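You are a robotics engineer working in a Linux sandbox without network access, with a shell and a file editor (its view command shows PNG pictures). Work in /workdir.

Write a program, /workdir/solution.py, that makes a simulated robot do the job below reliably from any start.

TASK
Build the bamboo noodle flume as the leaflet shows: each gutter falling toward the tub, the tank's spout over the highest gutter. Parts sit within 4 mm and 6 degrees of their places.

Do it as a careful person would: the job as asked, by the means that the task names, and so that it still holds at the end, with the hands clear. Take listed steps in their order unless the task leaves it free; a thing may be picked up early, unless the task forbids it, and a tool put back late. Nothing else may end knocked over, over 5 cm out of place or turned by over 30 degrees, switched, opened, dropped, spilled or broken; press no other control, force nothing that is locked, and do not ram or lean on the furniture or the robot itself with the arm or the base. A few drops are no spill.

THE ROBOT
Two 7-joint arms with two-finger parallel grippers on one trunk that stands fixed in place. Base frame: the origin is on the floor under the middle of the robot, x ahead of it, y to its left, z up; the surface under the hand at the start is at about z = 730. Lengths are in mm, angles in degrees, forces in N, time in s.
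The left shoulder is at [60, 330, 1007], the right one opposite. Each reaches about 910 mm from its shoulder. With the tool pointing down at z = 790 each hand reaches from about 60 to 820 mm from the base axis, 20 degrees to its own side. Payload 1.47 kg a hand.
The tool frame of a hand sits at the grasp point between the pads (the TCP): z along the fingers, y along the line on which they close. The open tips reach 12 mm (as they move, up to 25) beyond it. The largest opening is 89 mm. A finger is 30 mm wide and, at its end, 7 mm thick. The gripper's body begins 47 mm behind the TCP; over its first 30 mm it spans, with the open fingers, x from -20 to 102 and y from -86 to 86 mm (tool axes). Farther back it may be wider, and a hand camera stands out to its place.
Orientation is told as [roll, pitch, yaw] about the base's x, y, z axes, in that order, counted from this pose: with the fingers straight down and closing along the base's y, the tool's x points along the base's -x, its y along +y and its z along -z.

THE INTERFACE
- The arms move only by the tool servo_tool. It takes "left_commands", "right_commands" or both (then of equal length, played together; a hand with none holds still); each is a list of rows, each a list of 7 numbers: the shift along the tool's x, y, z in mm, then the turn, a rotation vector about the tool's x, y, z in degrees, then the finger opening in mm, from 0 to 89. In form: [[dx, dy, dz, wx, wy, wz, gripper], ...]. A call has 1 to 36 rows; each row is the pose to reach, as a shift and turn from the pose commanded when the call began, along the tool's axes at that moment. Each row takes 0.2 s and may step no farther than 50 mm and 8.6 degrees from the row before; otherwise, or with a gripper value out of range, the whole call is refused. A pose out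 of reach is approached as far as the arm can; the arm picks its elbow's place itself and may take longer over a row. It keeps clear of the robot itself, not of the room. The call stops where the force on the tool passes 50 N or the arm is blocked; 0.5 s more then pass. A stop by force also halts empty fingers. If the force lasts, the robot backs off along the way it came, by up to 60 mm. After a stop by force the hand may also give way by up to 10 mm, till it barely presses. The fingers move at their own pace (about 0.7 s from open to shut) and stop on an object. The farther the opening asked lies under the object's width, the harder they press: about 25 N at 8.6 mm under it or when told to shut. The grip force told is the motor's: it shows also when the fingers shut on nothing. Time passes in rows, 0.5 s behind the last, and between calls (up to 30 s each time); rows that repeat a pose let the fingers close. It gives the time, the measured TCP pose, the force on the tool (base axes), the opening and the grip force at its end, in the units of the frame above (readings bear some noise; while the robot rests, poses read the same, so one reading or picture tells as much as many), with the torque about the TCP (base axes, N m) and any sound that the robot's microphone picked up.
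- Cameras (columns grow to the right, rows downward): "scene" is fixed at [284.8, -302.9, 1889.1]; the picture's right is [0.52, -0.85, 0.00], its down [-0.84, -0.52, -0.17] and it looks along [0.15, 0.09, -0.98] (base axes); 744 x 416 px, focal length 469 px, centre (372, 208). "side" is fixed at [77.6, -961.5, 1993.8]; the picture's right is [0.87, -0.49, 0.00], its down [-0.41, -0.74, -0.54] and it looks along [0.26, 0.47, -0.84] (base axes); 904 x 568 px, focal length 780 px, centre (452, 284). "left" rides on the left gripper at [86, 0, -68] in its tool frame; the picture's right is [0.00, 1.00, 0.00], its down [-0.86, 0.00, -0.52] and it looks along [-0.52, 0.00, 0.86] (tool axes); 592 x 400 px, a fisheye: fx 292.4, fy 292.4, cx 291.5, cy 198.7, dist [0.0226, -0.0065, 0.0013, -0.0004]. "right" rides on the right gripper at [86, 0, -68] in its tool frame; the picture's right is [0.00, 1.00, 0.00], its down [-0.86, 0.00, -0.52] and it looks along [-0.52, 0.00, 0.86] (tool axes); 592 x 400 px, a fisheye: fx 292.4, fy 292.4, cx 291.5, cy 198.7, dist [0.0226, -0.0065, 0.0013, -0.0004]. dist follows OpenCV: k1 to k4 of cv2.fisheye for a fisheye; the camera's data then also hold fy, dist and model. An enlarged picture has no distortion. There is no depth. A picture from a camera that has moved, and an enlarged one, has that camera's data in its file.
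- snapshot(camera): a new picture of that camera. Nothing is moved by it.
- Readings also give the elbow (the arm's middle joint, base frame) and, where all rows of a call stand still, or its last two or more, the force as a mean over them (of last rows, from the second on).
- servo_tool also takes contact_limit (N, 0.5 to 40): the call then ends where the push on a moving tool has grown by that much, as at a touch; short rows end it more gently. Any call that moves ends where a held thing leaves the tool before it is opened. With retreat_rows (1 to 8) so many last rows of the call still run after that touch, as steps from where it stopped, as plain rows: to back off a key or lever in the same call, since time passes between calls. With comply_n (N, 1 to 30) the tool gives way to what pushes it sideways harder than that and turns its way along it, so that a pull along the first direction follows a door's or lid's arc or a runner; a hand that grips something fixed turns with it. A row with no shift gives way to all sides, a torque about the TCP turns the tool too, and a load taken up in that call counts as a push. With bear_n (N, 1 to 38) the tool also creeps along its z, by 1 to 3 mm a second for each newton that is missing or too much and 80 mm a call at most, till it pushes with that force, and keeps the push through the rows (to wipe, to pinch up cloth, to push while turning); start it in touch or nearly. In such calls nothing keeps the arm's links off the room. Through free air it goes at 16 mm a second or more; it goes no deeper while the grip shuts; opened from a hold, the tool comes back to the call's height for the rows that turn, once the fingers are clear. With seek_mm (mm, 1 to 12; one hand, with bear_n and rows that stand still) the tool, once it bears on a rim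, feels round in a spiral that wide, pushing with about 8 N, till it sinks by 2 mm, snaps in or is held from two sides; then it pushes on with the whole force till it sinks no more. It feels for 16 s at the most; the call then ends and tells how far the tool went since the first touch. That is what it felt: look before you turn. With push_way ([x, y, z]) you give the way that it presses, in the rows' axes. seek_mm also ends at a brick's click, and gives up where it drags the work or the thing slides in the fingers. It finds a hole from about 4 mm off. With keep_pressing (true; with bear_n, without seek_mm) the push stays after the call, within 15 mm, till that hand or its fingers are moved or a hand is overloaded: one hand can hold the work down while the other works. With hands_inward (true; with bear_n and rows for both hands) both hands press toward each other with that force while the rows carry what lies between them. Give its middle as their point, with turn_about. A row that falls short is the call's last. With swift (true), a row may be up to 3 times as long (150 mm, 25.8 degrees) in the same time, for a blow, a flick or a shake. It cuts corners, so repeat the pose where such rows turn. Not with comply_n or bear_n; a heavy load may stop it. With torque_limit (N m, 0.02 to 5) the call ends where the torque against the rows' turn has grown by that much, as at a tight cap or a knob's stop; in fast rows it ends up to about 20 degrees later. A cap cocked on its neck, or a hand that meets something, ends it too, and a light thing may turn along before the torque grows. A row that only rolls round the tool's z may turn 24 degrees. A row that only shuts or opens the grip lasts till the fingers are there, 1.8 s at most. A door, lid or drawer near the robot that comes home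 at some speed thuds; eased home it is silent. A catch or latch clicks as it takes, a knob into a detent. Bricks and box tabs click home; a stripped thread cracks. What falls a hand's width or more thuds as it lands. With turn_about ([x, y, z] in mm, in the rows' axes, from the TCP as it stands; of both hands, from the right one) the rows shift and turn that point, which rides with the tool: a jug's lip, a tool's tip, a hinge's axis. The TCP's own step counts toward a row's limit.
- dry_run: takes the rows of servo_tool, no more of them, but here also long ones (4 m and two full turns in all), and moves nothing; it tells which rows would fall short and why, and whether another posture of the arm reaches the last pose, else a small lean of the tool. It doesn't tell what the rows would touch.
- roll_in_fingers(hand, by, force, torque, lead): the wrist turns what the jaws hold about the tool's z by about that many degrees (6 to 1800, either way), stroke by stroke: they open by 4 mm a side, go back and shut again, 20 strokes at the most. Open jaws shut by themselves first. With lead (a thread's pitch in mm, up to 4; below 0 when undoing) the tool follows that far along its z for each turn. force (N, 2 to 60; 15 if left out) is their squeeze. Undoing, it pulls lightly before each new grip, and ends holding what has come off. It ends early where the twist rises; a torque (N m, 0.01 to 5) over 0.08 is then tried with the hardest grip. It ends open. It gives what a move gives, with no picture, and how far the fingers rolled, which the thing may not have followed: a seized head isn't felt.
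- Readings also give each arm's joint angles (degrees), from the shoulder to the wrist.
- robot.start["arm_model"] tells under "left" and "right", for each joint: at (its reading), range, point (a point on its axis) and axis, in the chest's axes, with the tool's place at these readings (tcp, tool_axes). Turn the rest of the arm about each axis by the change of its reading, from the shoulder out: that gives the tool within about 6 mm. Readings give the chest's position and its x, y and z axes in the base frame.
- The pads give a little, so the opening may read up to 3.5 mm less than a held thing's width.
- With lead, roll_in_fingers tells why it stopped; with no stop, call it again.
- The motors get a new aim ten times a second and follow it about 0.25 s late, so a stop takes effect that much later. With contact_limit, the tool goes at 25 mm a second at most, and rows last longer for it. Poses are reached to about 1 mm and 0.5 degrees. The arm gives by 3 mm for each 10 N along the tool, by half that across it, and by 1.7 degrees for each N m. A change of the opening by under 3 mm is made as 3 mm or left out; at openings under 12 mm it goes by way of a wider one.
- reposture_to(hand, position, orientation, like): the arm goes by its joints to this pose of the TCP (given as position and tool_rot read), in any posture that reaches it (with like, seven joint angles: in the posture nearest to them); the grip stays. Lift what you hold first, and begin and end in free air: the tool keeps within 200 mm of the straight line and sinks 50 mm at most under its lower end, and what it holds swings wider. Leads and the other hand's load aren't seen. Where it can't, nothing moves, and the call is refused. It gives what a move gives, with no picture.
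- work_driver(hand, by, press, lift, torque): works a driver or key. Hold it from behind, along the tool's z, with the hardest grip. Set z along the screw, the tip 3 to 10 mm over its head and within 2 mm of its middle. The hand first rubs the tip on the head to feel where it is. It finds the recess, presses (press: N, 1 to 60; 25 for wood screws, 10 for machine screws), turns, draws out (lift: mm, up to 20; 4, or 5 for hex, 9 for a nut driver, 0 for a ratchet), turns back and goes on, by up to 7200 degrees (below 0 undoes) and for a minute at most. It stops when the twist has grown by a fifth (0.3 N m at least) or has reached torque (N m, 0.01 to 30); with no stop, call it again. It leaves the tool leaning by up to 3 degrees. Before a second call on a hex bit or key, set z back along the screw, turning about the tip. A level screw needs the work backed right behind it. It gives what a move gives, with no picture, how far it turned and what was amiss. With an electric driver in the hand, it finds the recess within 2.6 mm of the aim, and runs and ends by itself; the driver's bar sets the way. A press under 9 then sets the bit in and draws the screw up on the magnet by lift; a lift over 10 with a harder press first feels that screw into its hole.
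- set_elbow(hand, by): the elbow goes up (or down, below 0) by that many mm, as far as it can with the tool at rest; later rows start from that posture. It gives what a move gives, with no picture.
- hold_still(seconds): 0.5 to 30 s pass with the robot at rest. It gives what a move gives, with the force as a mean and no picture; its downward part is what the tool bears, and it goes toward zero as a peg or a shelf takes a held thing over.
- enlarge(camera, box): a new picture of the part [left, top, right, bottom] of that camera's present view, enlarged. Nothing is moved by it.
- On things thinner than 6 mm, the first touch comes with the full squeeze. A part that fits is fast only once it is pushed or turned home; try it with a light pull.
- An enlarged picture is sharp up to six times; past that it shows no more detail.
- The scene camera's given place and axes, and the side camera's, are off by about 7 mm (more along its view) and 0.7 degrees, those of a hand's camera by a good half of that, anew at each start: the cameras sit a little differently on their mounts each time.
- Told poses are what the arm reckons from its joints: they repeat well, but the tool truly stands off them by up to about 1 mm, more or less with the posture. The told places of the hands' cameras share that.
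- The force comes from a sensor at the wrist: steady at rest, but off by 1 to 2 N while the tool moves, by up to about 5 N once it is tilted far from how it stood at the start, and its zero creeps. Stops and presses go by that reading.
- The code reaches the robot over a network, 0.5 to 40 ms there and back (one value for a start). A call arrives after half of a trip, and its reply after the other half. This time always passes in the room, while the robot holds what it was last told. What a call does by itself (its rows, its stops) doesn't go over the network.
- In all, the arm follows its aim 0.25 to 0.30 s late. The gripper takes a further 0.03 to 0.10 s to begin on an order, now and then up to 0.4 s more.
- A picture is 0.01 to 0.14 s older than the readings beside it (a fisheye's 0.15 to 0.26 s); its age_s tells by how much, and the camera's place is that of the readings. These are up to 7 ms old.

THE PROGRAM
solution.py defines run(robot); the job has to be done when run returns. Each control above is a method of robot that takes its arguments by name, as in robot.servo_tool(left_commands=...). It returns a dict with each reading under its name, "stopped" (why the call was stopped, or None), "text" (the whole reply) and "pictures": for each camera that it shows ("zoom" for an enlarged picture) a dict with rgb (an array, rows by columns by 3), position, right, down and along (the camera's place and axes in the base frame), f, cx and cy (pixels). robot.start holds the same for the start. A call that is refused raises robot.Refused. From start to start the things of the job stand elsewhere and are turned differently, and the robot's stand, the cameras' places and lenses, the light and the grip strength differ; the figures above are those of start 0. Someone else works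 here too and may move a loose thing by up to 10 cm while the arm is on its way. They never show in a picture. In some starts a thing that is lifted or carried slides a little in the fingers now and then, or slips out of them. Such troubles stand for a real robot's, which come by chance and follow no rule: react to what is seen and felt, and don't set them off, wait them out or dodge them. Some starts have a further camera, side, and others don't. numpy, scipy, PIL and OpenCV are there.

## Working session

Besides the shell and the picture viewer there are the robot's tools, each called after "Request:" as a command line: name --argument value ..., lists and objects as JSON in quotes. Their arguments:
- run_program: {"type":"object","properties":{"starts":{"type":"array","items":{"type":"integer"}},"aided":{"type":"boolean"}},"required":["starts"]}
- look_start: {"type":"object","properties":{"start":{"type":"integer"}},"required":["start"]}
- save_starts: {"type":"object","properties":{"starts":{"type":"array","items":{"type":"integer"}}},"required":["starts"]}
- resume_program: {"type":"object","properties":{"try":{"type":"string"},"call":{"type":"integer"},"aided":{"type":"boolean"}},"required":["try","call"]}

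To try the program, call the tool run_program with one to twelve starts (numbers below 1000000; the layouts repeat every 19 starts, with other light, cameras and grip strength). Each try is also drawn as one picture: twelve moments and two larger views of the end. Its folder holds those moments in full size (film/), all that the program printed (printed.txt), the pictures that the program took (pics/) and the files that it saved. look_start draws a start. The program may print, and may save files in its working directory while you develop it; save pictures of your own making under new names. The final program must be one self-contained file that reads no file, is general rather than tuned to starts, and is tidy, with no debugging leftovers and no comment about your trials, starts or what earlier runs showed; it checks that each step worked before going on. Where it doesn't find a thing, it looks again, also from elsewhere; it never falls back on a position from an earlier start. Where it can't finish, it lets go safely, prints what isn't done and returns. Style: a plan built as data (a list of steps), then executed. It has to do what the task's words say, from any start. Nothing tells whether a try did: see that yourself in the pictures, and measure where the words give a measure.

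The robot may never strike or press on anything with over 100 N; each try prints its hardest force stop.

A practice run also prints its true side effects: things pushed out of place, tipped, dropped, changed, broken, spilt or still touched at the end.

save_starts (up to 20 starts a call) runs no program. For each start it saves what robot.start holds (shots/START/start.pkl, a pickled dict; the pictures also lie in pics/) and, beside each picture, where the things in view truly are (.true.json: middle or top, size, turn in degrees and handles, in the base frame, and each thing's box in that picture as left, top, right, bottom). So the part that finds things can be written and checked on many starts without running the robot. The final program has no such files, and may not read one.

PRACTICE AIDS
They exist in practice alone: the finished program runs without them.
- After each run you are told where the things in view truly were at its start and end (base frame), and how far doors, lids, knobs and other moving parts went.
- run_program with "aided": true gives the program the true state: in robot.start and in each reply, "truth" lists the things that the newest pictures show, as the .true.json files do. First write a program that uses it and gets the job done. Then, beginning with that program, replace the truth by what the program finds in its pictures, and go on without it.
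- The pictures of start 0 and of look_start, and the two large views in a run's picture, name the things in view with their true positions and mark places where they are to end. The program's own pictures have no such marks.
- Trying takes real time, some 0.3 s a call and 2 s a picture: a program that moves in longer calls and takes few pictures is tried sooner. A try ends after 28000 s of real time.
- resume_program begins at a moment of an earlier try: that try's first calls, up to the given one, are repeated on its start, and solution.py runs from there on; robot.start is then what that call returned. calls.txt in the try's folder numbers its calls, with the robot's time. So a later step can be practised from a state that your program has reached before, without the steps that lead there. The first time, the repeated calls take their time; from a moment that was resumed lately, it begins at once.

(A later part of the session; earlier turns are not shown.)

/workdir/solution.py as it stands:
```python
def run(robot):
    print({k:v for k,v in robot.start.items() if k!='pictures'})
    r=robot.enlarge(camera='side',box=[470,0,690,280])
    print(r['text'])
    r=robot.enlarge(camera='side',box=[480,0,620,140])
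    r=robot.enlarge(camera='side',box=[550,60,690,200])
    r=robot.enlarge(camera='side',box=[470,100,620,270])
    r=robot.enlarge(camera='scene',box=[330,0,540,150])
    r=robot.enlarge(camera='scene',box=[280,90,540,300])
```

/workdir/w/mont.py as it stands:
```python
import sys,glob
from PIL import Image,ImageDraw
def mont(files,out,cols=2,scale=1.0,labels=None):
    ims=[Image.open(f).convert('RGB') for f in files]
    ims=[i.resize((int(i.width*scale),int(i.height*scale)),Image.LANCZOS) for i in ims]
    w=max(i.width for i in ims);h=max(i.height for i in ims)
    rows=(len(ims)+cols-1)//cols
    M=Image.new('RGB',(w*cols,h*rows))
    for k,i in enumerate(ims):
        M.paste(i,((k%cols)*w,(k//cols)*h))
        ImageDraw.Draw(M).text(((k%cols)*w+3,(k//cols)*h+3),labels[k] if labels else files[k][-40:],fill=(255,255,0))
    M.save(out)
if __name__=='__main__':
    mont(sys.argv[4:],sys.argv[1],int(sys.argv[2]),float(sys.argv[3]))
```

View /workdir/w/m1.png

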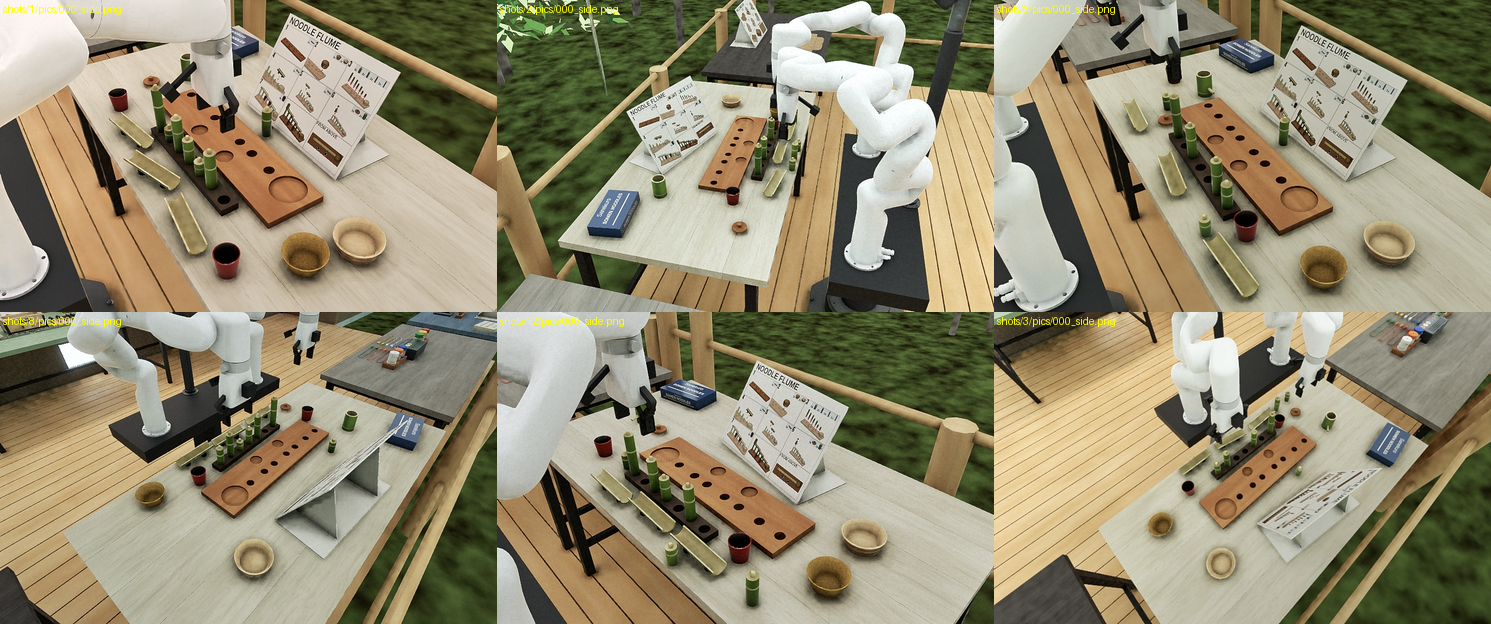

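View /workdir/w/m2.png

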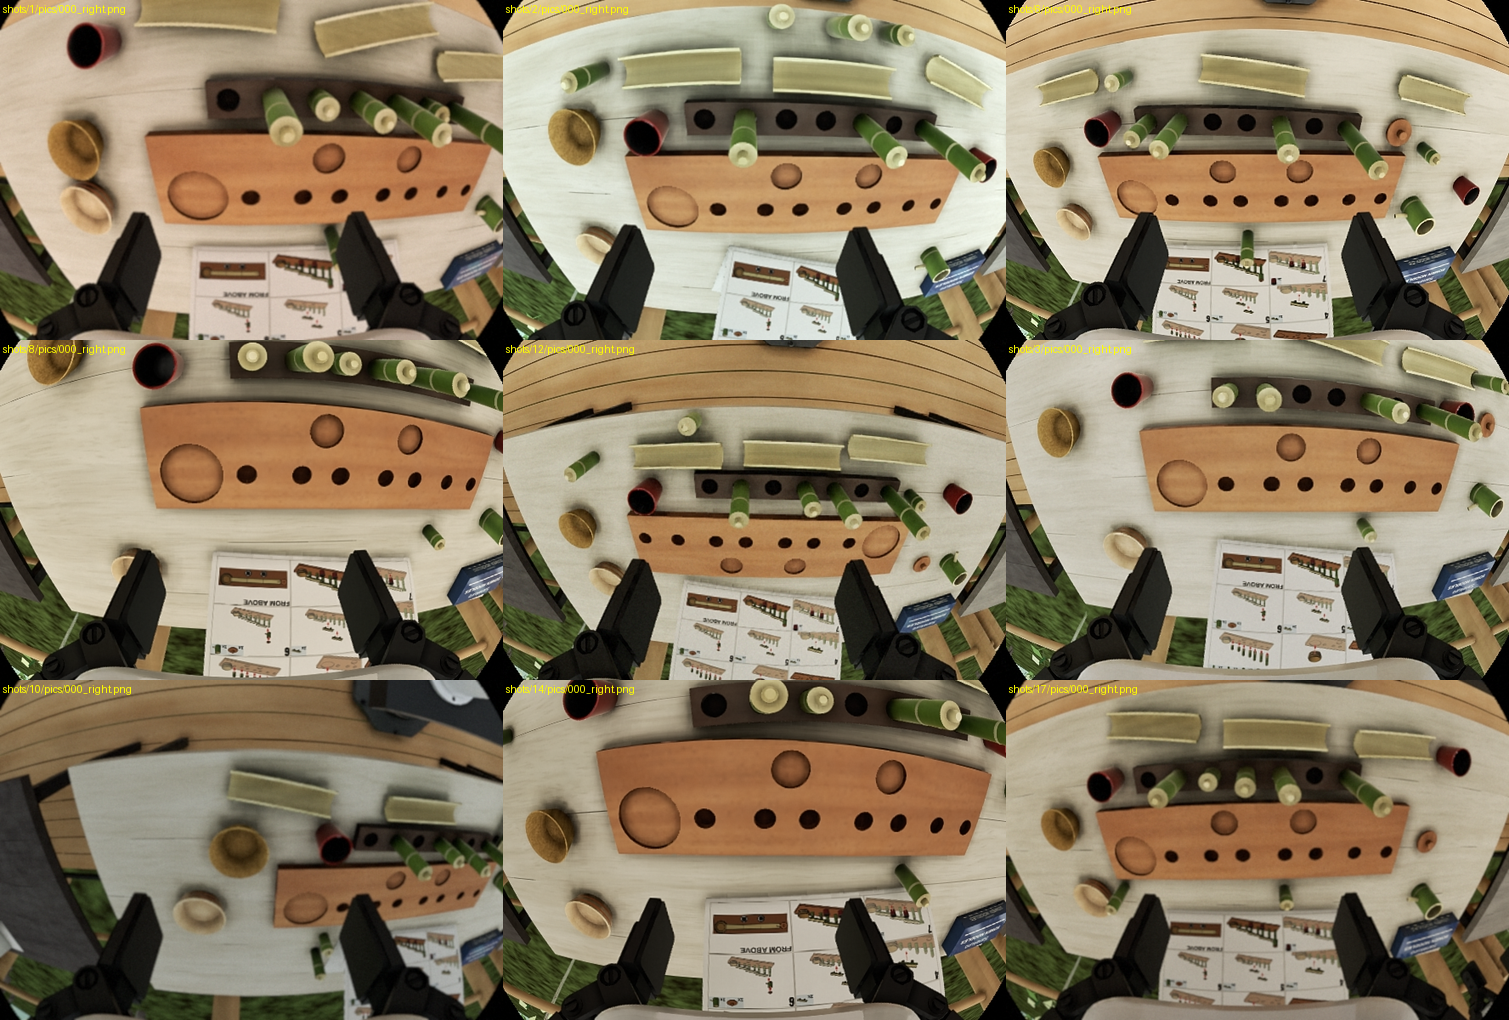

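```bash
cd /workdir; cat > w/base.py <<'E'
import numpy as np, time, pickle
from scipy.spatial.transform import Rotation as Rot
R0=np.diag([-1.,1.,-1.])
def rot(rpy): return Rot.from_euler('xyz',rpy,degrees=True).as_matrix()@R0
class Arm:
    def __init__(s,robot,side):
        s.r=robot; s.side=side; s.gap=89; s.read(robot.start); s.cp=s.p.copy(); s.cR=s.R.copy()
    def read(s,r):
        s.last=r; s.p=np.array(r[s.side+'_position'],float); s.R=rot(r[s.side+'_tool_rot']); s.f=np.array(r[s.side+'_contact_force']); s.g=r[s.side+'_finger_gap']
    def go(s,p=None,rpy=None,gap=None,step=40,astep=7,hold=0,R=None,**kw):
        p=s.cp if p is None else np.array(p,float)
        R=(s.cR if rpy is None else rot(rpy)) if R is None else R
        if gap is not None: s.gap=gap
        d=s.cR.T@(p-s.cp); w=Rot.from_matrix(s.cR.T@R).as_rotvec(degrees=True)
        n=max(1,int(np.ceil(max(np.linalg.norm(d)/step,np.linalg.norm(w)/astep))))
        rows=[[*map(float,d*k/n),*map(float,w*k/n),s.gap] for k in range(1,n+1)]
        rows+=[rows[-1]]*hold
        t=time.time()
        r=s.r.servo_tool(**{s.side+'_commands':rows},**kw)
        s.read(r)
        if r['stopped']: s.cp=s.p.copy(); s.cR=s.R.copy()
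        else: s.cp=p; s.cR=R
        print(s.side,'go',np.round(p,1),'->',s.p,r[s.side+'_tool_rot'],'f',s.f,'gap',s.g,r[s.side+'_grip_force'],r['stopped'],'t',r['clock'],round(time.time()-t,2),list(r['pictures']) if 'pictures' in r else None)
        return r
E
cp w/base.py solution.py; cat >> solution.py <<'E'
def run(robot):
    R=Arm(robot,'right');L=Arm(robot,'left')
    r=R.go([520,-200,1020],[0,-20,0])
    print(r['text'])
    r=robot.snapshot(camera='right')
    print(r['text'])
    for b in ([150,60,450,340],[180,80,300,200],[290,80,410,200],[180,190,300,310],[290,190,410,310]):
        t=time.time();r=robot.enlarge(camera='right',box=b);print(r['text'],time.time()-t,{k:v for k,v in r['pictures']['zoom'].items() if k!='rgb'})
E
```

```text
(no output)
```

Request:
run_program --starts '[0]'

```text
start 0: the program ran to its end; ended at 4 s after 7 calls; force stops 0; side effects: none; picture: runs/003_start0/film.png
truly, at the start (base frame, mm): flume board middle [537.0, -250.0, 740.0], turned -90.0 degrees; tank post middle [411.0, -68.0, 817.0], turned -90.0 degrees; long post middle [410.0, -348.0, 801.0], turned -90.0 degrees; long post middle [411.0, -180.0, 801.0], turned -90.0 degrees; medium post middle [416.0, -567.0, 778.0], turned 160.0 degrees; medium post middle [675.0, -156.0, 778.0], turned -139.0 degrees; short post middle [411.0, -124.0, 769.0], turned -90.0 degrees; short post middle [410.0, -292.0, 769.0], turned -90.0 degrees; bamboo gutter middle [327.0, -41.0, 752.0], turned -85.0 degrees; bamboo gutter middle [306.0, -246.0, 752.0], turned -94.0 degrees; bamboo gutter middle [321.0, -500.0, 752.0], turned 89.0 degrees; bamboo tank middle [612.0, 177.0, 770.0], turned 35.0 degrees; tank lid middle [433.0, 150.0, 743.0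], turned -123.0 degrees; noodle tub middle [717.0, -570.0, 749.0], turned -180.0 degrees; straining basket middle [572.0, -668.0, 752.0], turned 74.0 degrees; dipping cup middle [322.0, 128.0, 758.0], turned -92.0 degrees
truly, at the end (base frame, mm): flume board middle [537.0, -250.0, 740.0], turned -90.0 degrees; tank post middle [411.0, -68.0, 817.0], turned -90.0 degrees; long post middle [410.0, -348.0, 801.0], turned -90.0 degrees; long post middle [411.0, -180.0, 801.0], turned -90.0 degrees; medium post middle [416.0, -567.0, 778.0], turned 160.0 degrees; medium post middle [675.0, -156.0, 778.0], turned -139.0 degrees; short post middle [411.0, -124.0, 769.0], turned -90.0 degrees; short post middle [410.0, -292.0, 769.0], turned -90.0 degrees; bamboo gutter middle [327.0, -41.0, 752.0], turned -85.0 degrees; bamboo gutter middle [306.0, -246.0, 752.0], turned -94.0 degrees; bamboo gutter middle [321.0, -500.0, 752.0], turned 89.0 degrees; bamboo tank middle [612.0, 177.0, 770.0], turned 35.0 degrees; tank lid middle [433.0, 150.0, 743.0], turned -123.0 degrees; noodle tub middle [717.0, -570.0, 749.0], turned -180.0 degrees; straining basket middle [572.0, -668.0, 752.0], turned 74.0 degrees; dipping cup middle [322.0, 128.0, 758.0], turned -92.0 degrees
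right go [ 520. -200. 1020.] -> [ 520.9 -199.5 1019.2] [-0.3, -19.7, -0.1] f [-0.2 -0.9  0.1] gap 89.0 0.0 None t 3.4 1.86 []
clock: 3.4
left_position: [448.7, 112.7, 1019.9]
left_tool_rot: [0.0, 0.0, 0.0]
left_contact_force: [0.3, 0.0, -0.1]
left_ft_torque: [0.01, 0.04, 0.0]
left_finger_gap: 89.0
left_grip_force: 0.1
left_joint angles: [31.9, -6.2, -2.6, 115.1, -0.3, 71.2, -150.5]
left_elbow: [78.0, 320.9, 1303.9]
right_position: [520.9, -199.5, 1019.2]
right_tool_rot: [-0.3, -19.7, -0.1]
right_contact_force: [-0.2, -0.9, 0.1]
right_ft_torque: [0.11, -0.01, 0.03]
right_finger_gap: 89.0
right_grip_force: 0.0
right_joint angles: [-65.6, -46.7, 66.4, 124.9, 48.1, 62.2, 162.3]
right_elbow: [22.1, -128.8, 1222.9]
right joints allow a turn about the tool's z of: [20.0, -360.0]
chest position: [-0.1, -0.1, 1007.1]
chest axes: [[1.0, 0.0, 0.0], [0.0, 1.0, 0.0], [0.0, 0.0, 1.0]]
taken
1.66 times; it has an f, cx and cy of its own 1.2333126068115234 {'position': array([ 416.9, -198.3, 1054.4]), 'right': array([ 0.0035,  1.    , -0.0046]), 'down': array([0.6311, 0.0013, 0.7757]), 'along': array([ 0.7757, -0.0056, -0.6311]), 'f': 484.1, 'cx': 275.6, 'cy': 292.8, 'age_s': 0.166}
4.45 times; it has an f, cx and cy of its own 0.9292709827423096 {'position': array([ 416.8, -197.9, 1054.5]), 'right': array([ 0.003 ,  1.    , -0.0045]), 'down': array([0.631 , 0.0016, 0.7758]), 'along': array([ 0.7758, -0.0052, -0.631 ]), 'f': 1301.7, 'cx': 551.1, 'cy': 586.0, 'age_s': 0.186}
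4.42 times; it has an f, cx and cy of its own 0.9896318912506104 {'position': array([ 416.7, -197.7, 1054.5]), 'right': array([ 0.0025,  1.    , -0.0044]), 'down': array([0.6309, 0.0018, 0.7759]), 'along': array([ 0.7759, -0.0047, -0.6309]), 'f': 1292.7, 'cx': 6.7, 'cy': 586.0, 'age_s': 0.173}
4.50 times; it has an f, cx and cy of its own 0.9157881736755371 {'position': array([ 416.7, -197.6, 1054.5]), 'right': array([ 0.0022,  1.    , -0.0044]), 'down': array([0.6307, 0.002 , 0.7761]), 'along': array([ 0.7761, -0.0044, -0.6307]), 'f': 1314.5, 'cx': 551.8, 'cy': 40.9, 'age_s': 0.169}
4.45 times; it has an f, cx and cy of its own 0.8133935928344727 {'position': array([ 416.7, -197.7, 1054.5]), 'right': array([ 0.0023,  1.    , -0.0044]), 'down': array([0.6305, 0.002 , 0.7762]), 'along': array([ 0.7762, -0.0045, -0.6305]), 'f': 1301.7, 'cx': 6.8, 'cy': 41.4, 'age_s': 0.156}
```

```bash
cd /workdir; ls runs/003_start0/pics; cat runs/003_start0/calls.txt; python3 w/mont.py w/m1.png 3 1 runs/003_start0/pics/00[1-9]*.png
```

```text
000_left.json
000_left.png
000_right.json
000_right.png
000_scene.json
000_scene.png
000_side.json
000_side.png
002_right.json
002_right.png
003_zoom.json
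003_zoom.png
004_zoom.json
004_zoom.png
005_zoom.json
005_zoom.png
006_zoom.json
006_zoom.png
007_zoom.json
007_zoom.png
1 3.4 s servo_tool
2 3.4 s snapshot
3 3.4 s enlarge
4 3.4 s enlarge
5 3.5 s enlarge
6 3.5 s enlarge
7 3.5 s enlarge
```

View /workdir/w/m1.png

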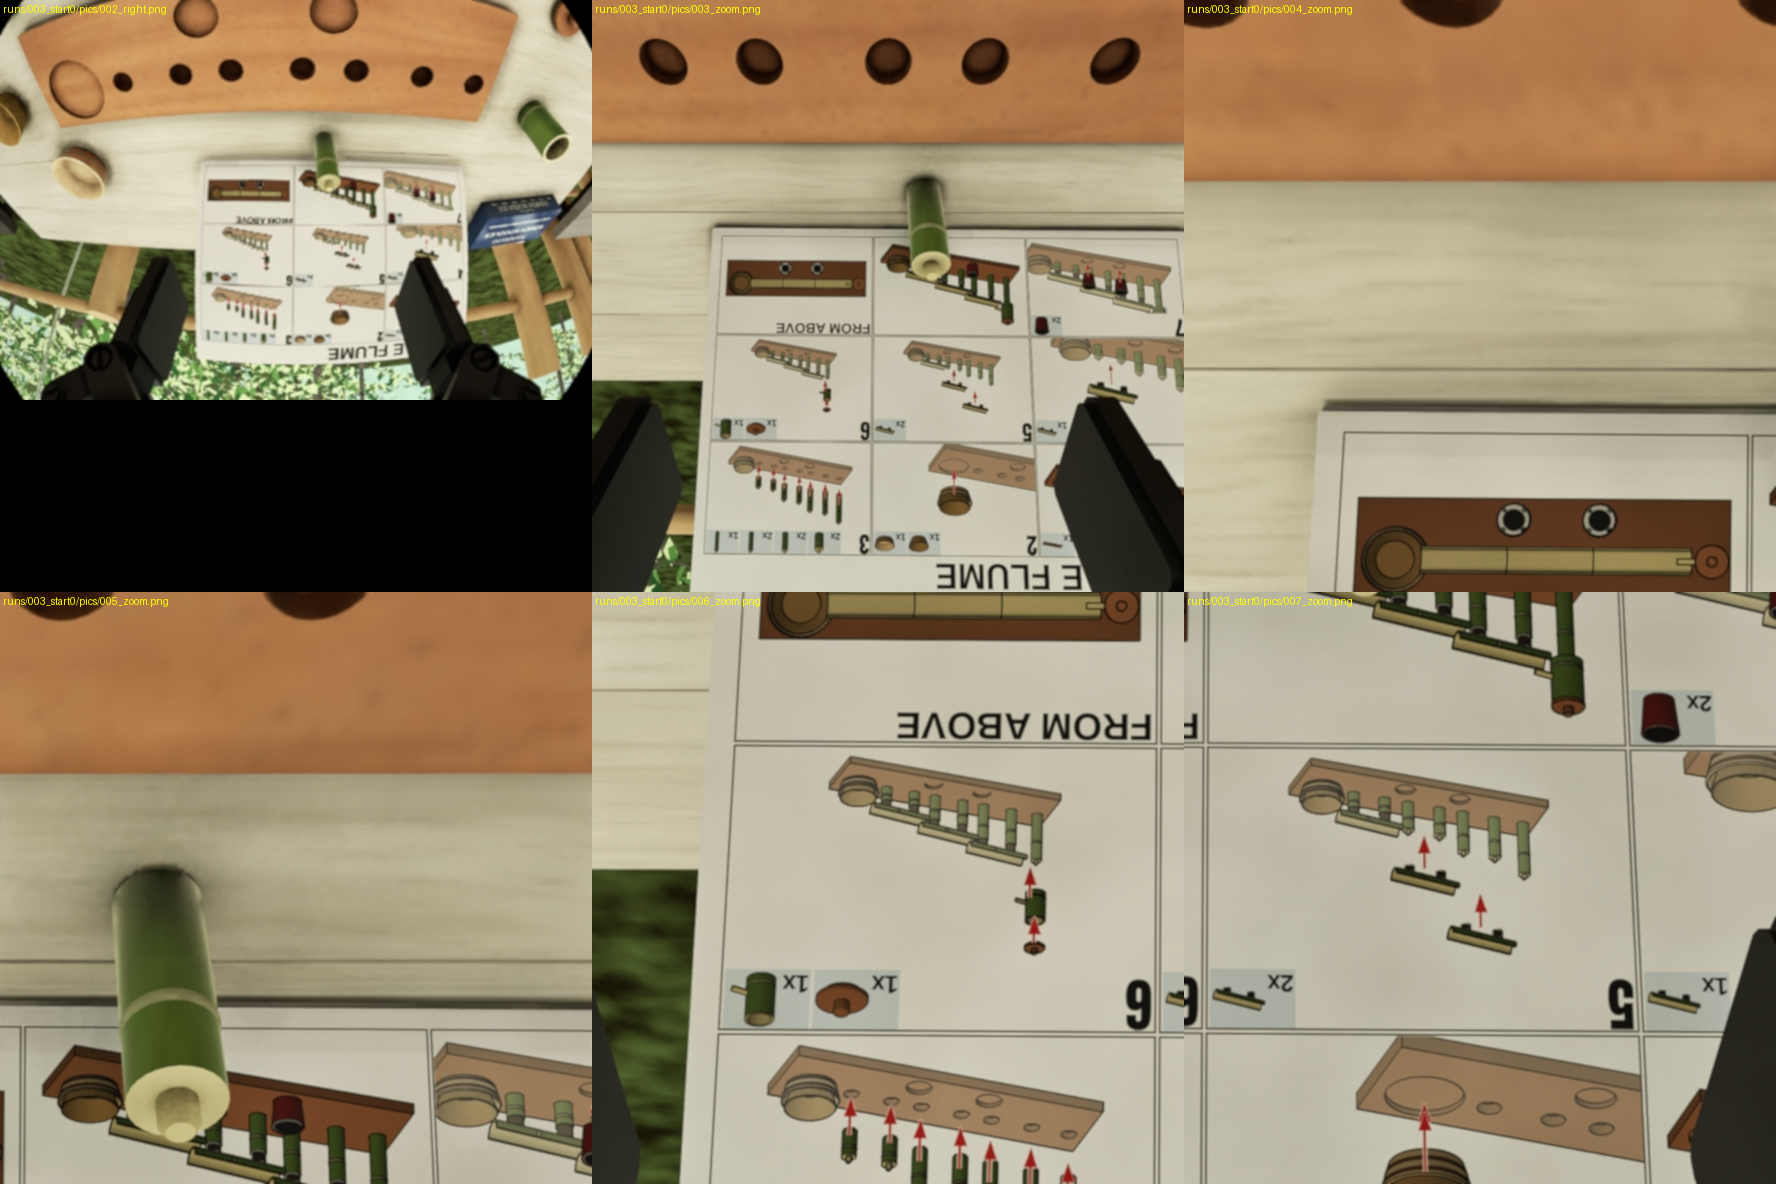

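```bash
cd /workdir; cp w/base.py solution.py; cat >> solution.py <<'E'
def run(robot):
    R=Arm(robot,'right');L=Arm(robot,'left')
    r=R.go([590,-190,990],[0,-15,0],hold=2)
    r=robot.snapshot(camera='right')
    for y in (120,200,280):
        for x in (150,250,350):
            r=robot.enlarge(camera='right',box=[x,y,x+105,y+95])
E
```

```text
(no output)
```

Request:
run_program --starts '[0]'

```text
start 0: the program ran to its end; ended at 4 s after 11 calls; force stops 0; side effects: none; picture: runs/004_start0/film.png
truly, at the start (base frame, mm): flume board middle [537.0, -250.0, 740.0], turned -90.0 degrees; tank post middle [411.0, -68.0, 817.0], turned -90.0 degrees; long post middle [410.0, -348.0, 801.0], turned -90.0 degrees; long post middle [411.0, -180.0, 801.0], turned -90.0 degrees; medium post middle [416.0, -567.0, 778.0], turned 160.0 degrees; medium post middle [675.0, -156.0, 778.0], turned -139.0 degrees; short post middle [411.0, -124.0, 769.0], turned -90.0 degrees; short post middle [410.0, -292.0, 769.0], turned -90.0 degrees; bamboo gutter middle [327.0, -41.0, 752.0], turned -85.0 degrees; bamboo gutter middle [306.0, -246.0, 752.0], turned -94.0 degrees; bamboo gutter middle [321.0, -500.0, 752.0], turned 89.0 degrees; bamboo tank middle [612.0, 177.0, 770.0], turned 35.0 degrees; tank lid middle [433.0, 150.0, 743.0], turned -123.0 degrees; noodle tub middle [717.0, -570.0, 749.0], turned -180.0 degrees; straining basket middle [572.0, -668.0, 752.0], turned 74.0 degrees; dipping cup middle [322.0, 128.0, 758.0], turned -92.0 degrees
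truly, at the end (base frame, mm): flume board middle [537.0, -250.0, 740.0], turned -90.0 degrees; tank post middle [411.0, -68.0, 817.0], turned -90.0 degrees; long post middle [410.0, -348.0, 801.0], turned -90.0 degrees; long post middle [411.0, -180.0, 801.0], turned -90.0 degrees; medium post middle [416.0, -567.0, 778.0], turned 160.0 degrees; medium post middle [675.0, -156.0, 778.0], turned -139.0 degrees; short post middle [411.0, -124.0, 769.0], turned -90.0 degrees; short post middle [410.0, -292.0, 769.0], turned -90.0 degrees; bamboo gutter middle [327.0, -41.0, 752.0], turned -85.0 degrees; bamboo gutter middle [306.0, -246.0, 752.0], turned -94.0 degrees; bamboo gutter middle [321.0, -500.0, 752.0], turned 89.0 degrees; bamboo tank middle [612.0, 177.0, 770.0], turned 35.0 degrees; tank lid middle [433.0, 150.0, 743.0], turned -123.0 degrees; noodle tub middle [717.0, -570.0, 749.0], turned -180.0 degrees; straining basket middle [572.0, -668.0, 752.0], turned 74.0 degrees; dipping cup middle [322.0, 128.0, 758.0], turned -92.0 degrees
right go [ 590. -190.  990.] -> [ 590.6 -190.   989.6] [0.0, -14.9, 0.0] f [-0.1  0.   0.2] gap 89.0 0.1 None t 4.0 2.48 []
```

```bash
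cd /workdir; python3 w/mont.py w/m1.png 3 1 runs/004_start0/pics/*zoom.png; python3 -c "
from PIL import Image
Image.open('w/m1.png').rotate(180).save('w/m1.png')"
```

```text
(no output)
```

View /workdir/w/m1.png

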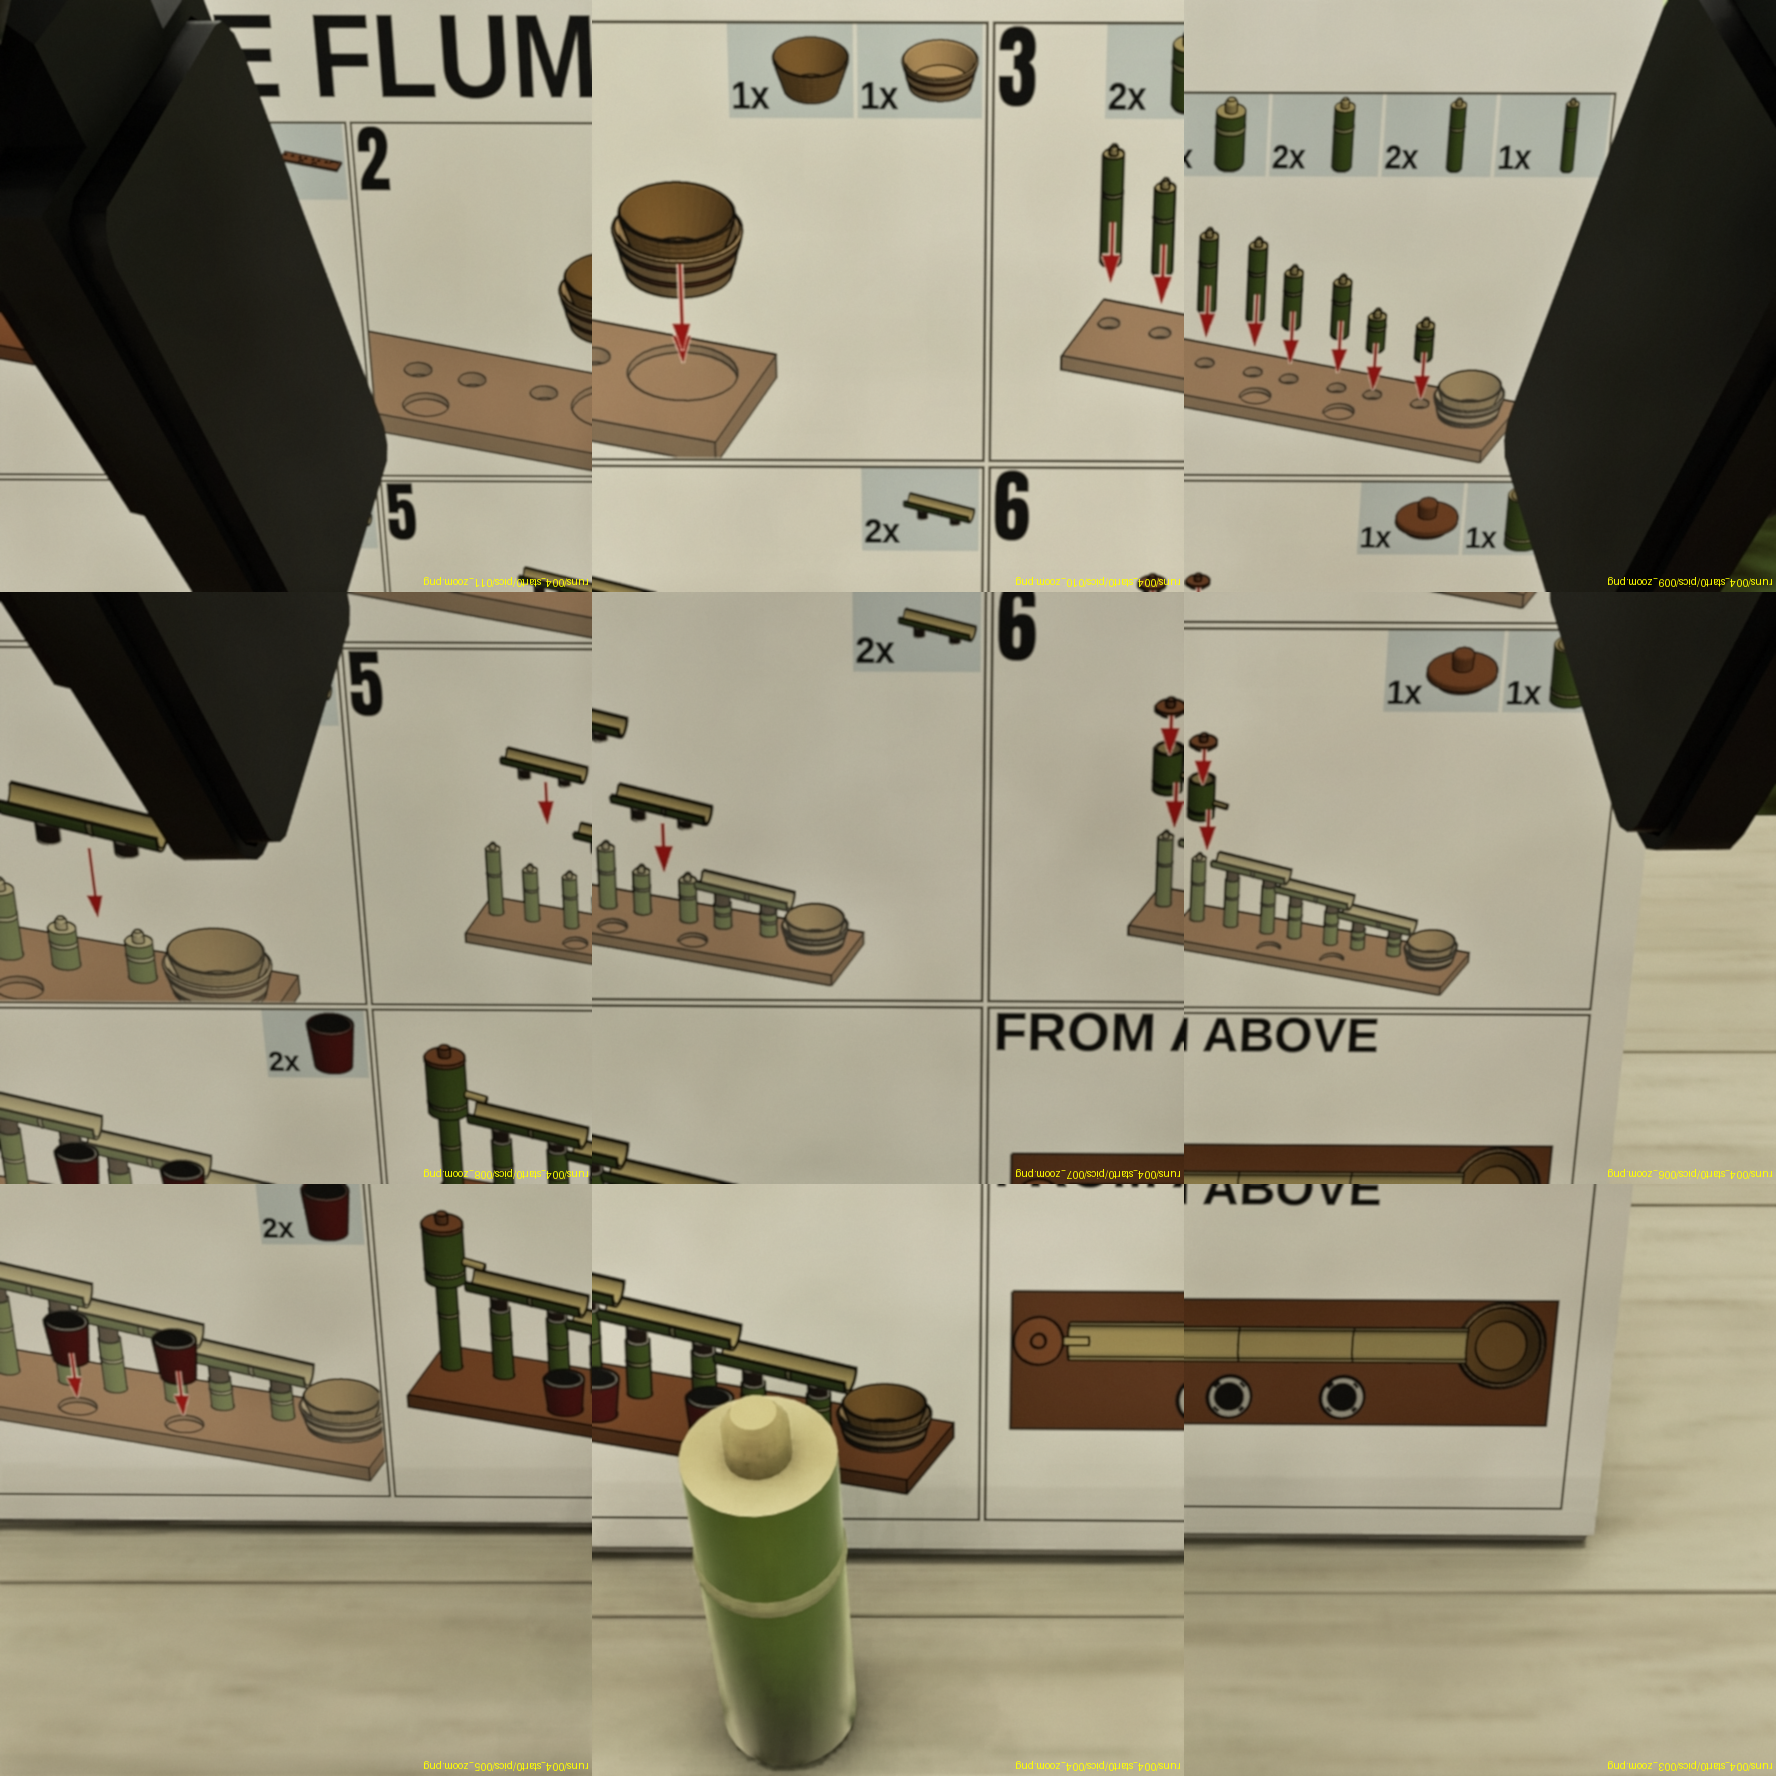

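```bash
cd /workdir; cat >> w/base.py <<'E'
def proj(pic,P):
    P=np.asarray(P,float); d=P-np.asarray(pic['position'])
    x=d@np.asarray(pic['right']);y=d@np.asarray(pic['down']);z=d@np.asarray(pic['along'])
    if pic.get('model')=='fisheye':
        r=np.hypot(x,y)+1e-9; th=np.arctan2(r,z); k=pic['dist']
        td=th*(1+k[0]*th**2+k[1]*th**4+k[2]*th**6+k[3]*th**8)
        return np.stack([pic['cx']+pic['f']*td*x/r,pic['cy']+pic['fy']*td*y/r],-1)
    return np.stack([pic['cx']+pic['f']*x/z,pic['cy']+pic['f']*y/z],-1)
def zoom(robot,cam,pic,P,rad):
    u=proj(pic,P); h=pic['f']*rad/np.linalg.norm(np.asarray(P)-pic['position'])
    H,W=pic['rgb'].shape[:2]
    b=[max(0,int(u[0]-h)),max(0,int(u[1]-h)),min(W,int(u[0]+h)),min(H,int(u[1]+h))]
    r=robot.enlarge(camera=cam,box=b); print(b,r['text'])
    return r['pictures']['zoom']
def look(robot,A,P,rad):
    pic=robot.snapshot(camera=A.side)['pictures'][A.side]
    return zoom(robot,A.side,pic,P,rad)
E
cp w/base.py solution.py; cat >> solution.py <<'E'
def run(robot):
    R=Arm(robot,'right');L=Arm(robot,'left')
    R.go([330,-500,900],[0,0,0],hold=2); look(robot,R,[321,-500,760],100)
    R.go([300,-500,850],[0,-25,0],hold=2); look(robot,R,[321,-500,752],100)
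    R.go([240,-500,820],[0,-35,0],hold=2); look(robot,R,[321,-500,752],95)
    R.go([300,-650,880],[0,0,0],hold=2); look(robot,R,[315,-650,760],50)
    R.go([490,-668,840],[0,-20,0],hold=2); look(robot,R,[572,-668,752],65)
    R.go([620,-668,900],[0,0,0],hold=2); look(robot,R,[572,-668,752],65)
    R.go([620,-570,830],[0,-20,0],hold=2); look(robot,R,[717,-570,752],65)
    R.go([760,-570,900],[0,0,0],hold=2); look(robot,R,[717,-570,752],65)
    L.go([490,150,860],[0,0,0],hold=2); look(robot,L,[433,150,745],45)
    L.go([380,170,840],[0,-20,0],hold=2); look(robot,L,[433,150,745],45)
    L.go([640,177,900],[0,0,0],hold=2); look(robot,L,[612,177,780],60)
    L.go([612,300,850],[0,-20,-70],hold=2); look(robot,L,[612,177,775],65)
E
```

```text
(no output)
```

Request:
run_program --starts '[0]'

```text
start 0: the program ran to its end; ended at 24 s after 36 calls; force stops 0; side effects: none; picture: runs/005_start0/film.png
truly, at the start (base frame, mm): flume board middle [537.0, -250.0, 740.0], turned -90.0 degrees; tank post middle [411.0, -68.0, 817.0], turned -90.0 degrees; long post middle [410.0, -348.0, 801.0], turned -90.0 degrees; long post middle [411.0, -180.0, 801.0], turned -90.0 degrees; medium post middle [416.0, -567.0, 778.0], turned 160.0 degrees; medium post middle [675.0, -156.0, 778.0], turned -139.0 degrees; short post middle [411.0, -124.0, 769.0], turned -90.0 degrees; short post middle [410.0, -292.0, 769.0], turned -90.0 degrees; bamboo gutter middle [327.0, -41.0, 752.0], turned -85.0 degrees; bamboo gutter middle [306.0, -246.0, 752.0], turned -94.0 degrees; bamboo gutter middle [321.0, -500.0, 752.0], turned 89.0 degrees; bamboo tank middle [612.0, 177.0, 770.0], turned 35.0 degrees; tank lid middle [433.0, 150.0, 743.0], turned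 -123.0 degrees; noodle tub middle [717.0, -570.0, 749.0], turned -180.0 degrees; straining basket middle [572.0, -668.0, 752.0], turned 74.0 degrees; dipping cup middle [322.0, 128.0, 758.0], turned -92.0 degrees
truly, at the end (base frame, mm): flume board middle [537.0, -250.0, 740.0], turned -90.0 degrees; tank post middle [411.0, -68.0, 817.0], turned -90.0 degrees; long post middle [410.0, -348.0, 801.0], turned -90.0 degrees; long post middle [411.0, -180.0, 801.0], turned -90.0 degrees; medium post middle [416.0, -567.0, 778.0], turned 160.0 degrees; medium post middle [675.0, -156.0, 778.0], turned -139.0 degrees; short post middle [411.0, -124.0, 769.0], turned -90.0 degrees; short post middle [410.0, -292.0, 769.0], turned -90.0 degrees; bamboo gutter middle [327.0, -41.0, 752.0], turned -85.0 degrees; bamboo gutter middle [306.0, -246.0, 752.0], turned -94.0 degrees; bamboo gutter middle [321.0, -500.0, 752.0], turned 89.0 degrees; bamboo tank middle [612.0, 177.0, 770.0], turned 35.0 degrees; tank lid middle [433.0, 150.0, 743.0], turned -123.0 degrees; noodle tub middle [717.0, -570.0, 749.0], turned -180.0 degrees; straining basket middle [572.0, -668.0, 752.0], turned 74.0 degrees; dipping cup middle [322.0, 128.0, 758.0], turned -92.0 degrees
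right go [ 330. -500.  900.] -> [ 330.  -500.   899.5] [0.0, 0.0, 0.0] f [-0.1  0.   0.1] gap 89.0 0.1 None t 2.2 1.33 []
[159, 11, 422, 275] 1.80 times; it has an f, cx and cy of its own
right go [ 300. -500.  850.] -> [ 300.  -499.6  850. ] [0.1, -24.8, -0.3] f [ 0.   0.  -0.1] gap 89.0 0.0 None t 4.0 1.11 []
[125, 0, 454, 311] 1.34 times; it has an f, cx and cy of its own
right go [ 240. -500.  820.] -> [ 269.6 -499.8  834.7] [0.1, -30.1, -0.1] f [0.1 0.  0.1] gap 89.0 0.1 None t 6.8 1.56 []
[142, 35, 438, 331] 1.63 times; it has an f, cx and cy of its own
right go [ 300. -650.  880.] -> [ 335.4 -650.1  889.7] [0.1, 5.1, -0.1] f [ 0.  -0.3  0.1] gap 89.0 0.2 None t 8.7 1.21 []
[222, 79, 359, 216] 4.02 times; it has an f, cx and cy of its own
right go [ 490. -668.  840.] -> [ 521.  -667.9  832.9] [-0.2, -14.8, 0.2] f [-0.2  0.   0.2] gap 89.0 0.1 None t 10.7 0.97 []
[194, 124, 388, 318] 2.79 times; it has an f, cx and cy of its own
right go [ 620. -668.  900.] -> [ 655.4 -667.8  881.4] [0.1, 5.1, 0.0] f [-0.1 -0.3  0. ] gap 89.0 0.1 None t 12.6 0.86 []
[197, 0, 382, 152] 2.62 times; it has an f, cx and cy of its own
right go [ 620. -570.  830.] -> [ 649.4 -569.8  810.9] [0.1, -14.9, 0.0] f [ 0.1 -0.2  0.1] gap 89.0 0.0 None t 14.4 1.1 []
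[193, 166, 386, 359] 2.67 times; it has an f, cx and cy of its own
right go [ 760. -570.  900.] -> [ 744.8 -570.7  849.2] [-0.1, -2.0, -0.3] f [-0.2 -0.3  0.1] gap 89.0 0.0 None t 15.7 1.13 []
[182, 24, 401, 243] 2.27 times; it has an f, cx and cy of its own
left go [490. 150. 860.] -> [489.3 150.6 860.1] [0.0, 0.1, 0.0] f [0.  0.  0.1] gap 89.0 0.0 None t 17.7 1.19 []
[220, 17, 361, 158] 3.46 times; it has an f, cx and cy of its own
left go [380. 170. 840.] -> [379.  169.8 840.1] [0.2, -19.9, 0.1] f [-0.1 -0.1  0. ] gap 89.0 0.0 None t 19.3 1.04 []
[199, 133, 327, 260] 4.44 times; it has an f, cx and cy of its own
left go [640. 177. 900.] -> [638.9 177.1 899.8] [0.1, -0.1, -0.1] f [ 0.1  0.1 -0.2] gap 89.0 0.1 None t 21.7 1.75 []
[203, 40, 380, 218] 2.93 times; it has an f, cx and cy of its own
left go [612. 300. 850.] -> [621.2 254.9 868.6] [-3.0, -13.0, -43.2] f [ 0.1 -0.8  0. ] gap 89.0 0.1 None t 23.8 1.51 []
[123, 116, 301, 294] 2.87 times; it has an f, cx and cy of its own
```

```bash
cd /workdir; python3 w/mont.py w/m1.png 3 1 $(ls runs/005_start0/pics/*zoom.png | head -6);python3 w/mont.py w/m2.png 3 1 $(ls runs/005_start0/pics/*zoom.png | tail -6)
```

```text
(no output)
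```

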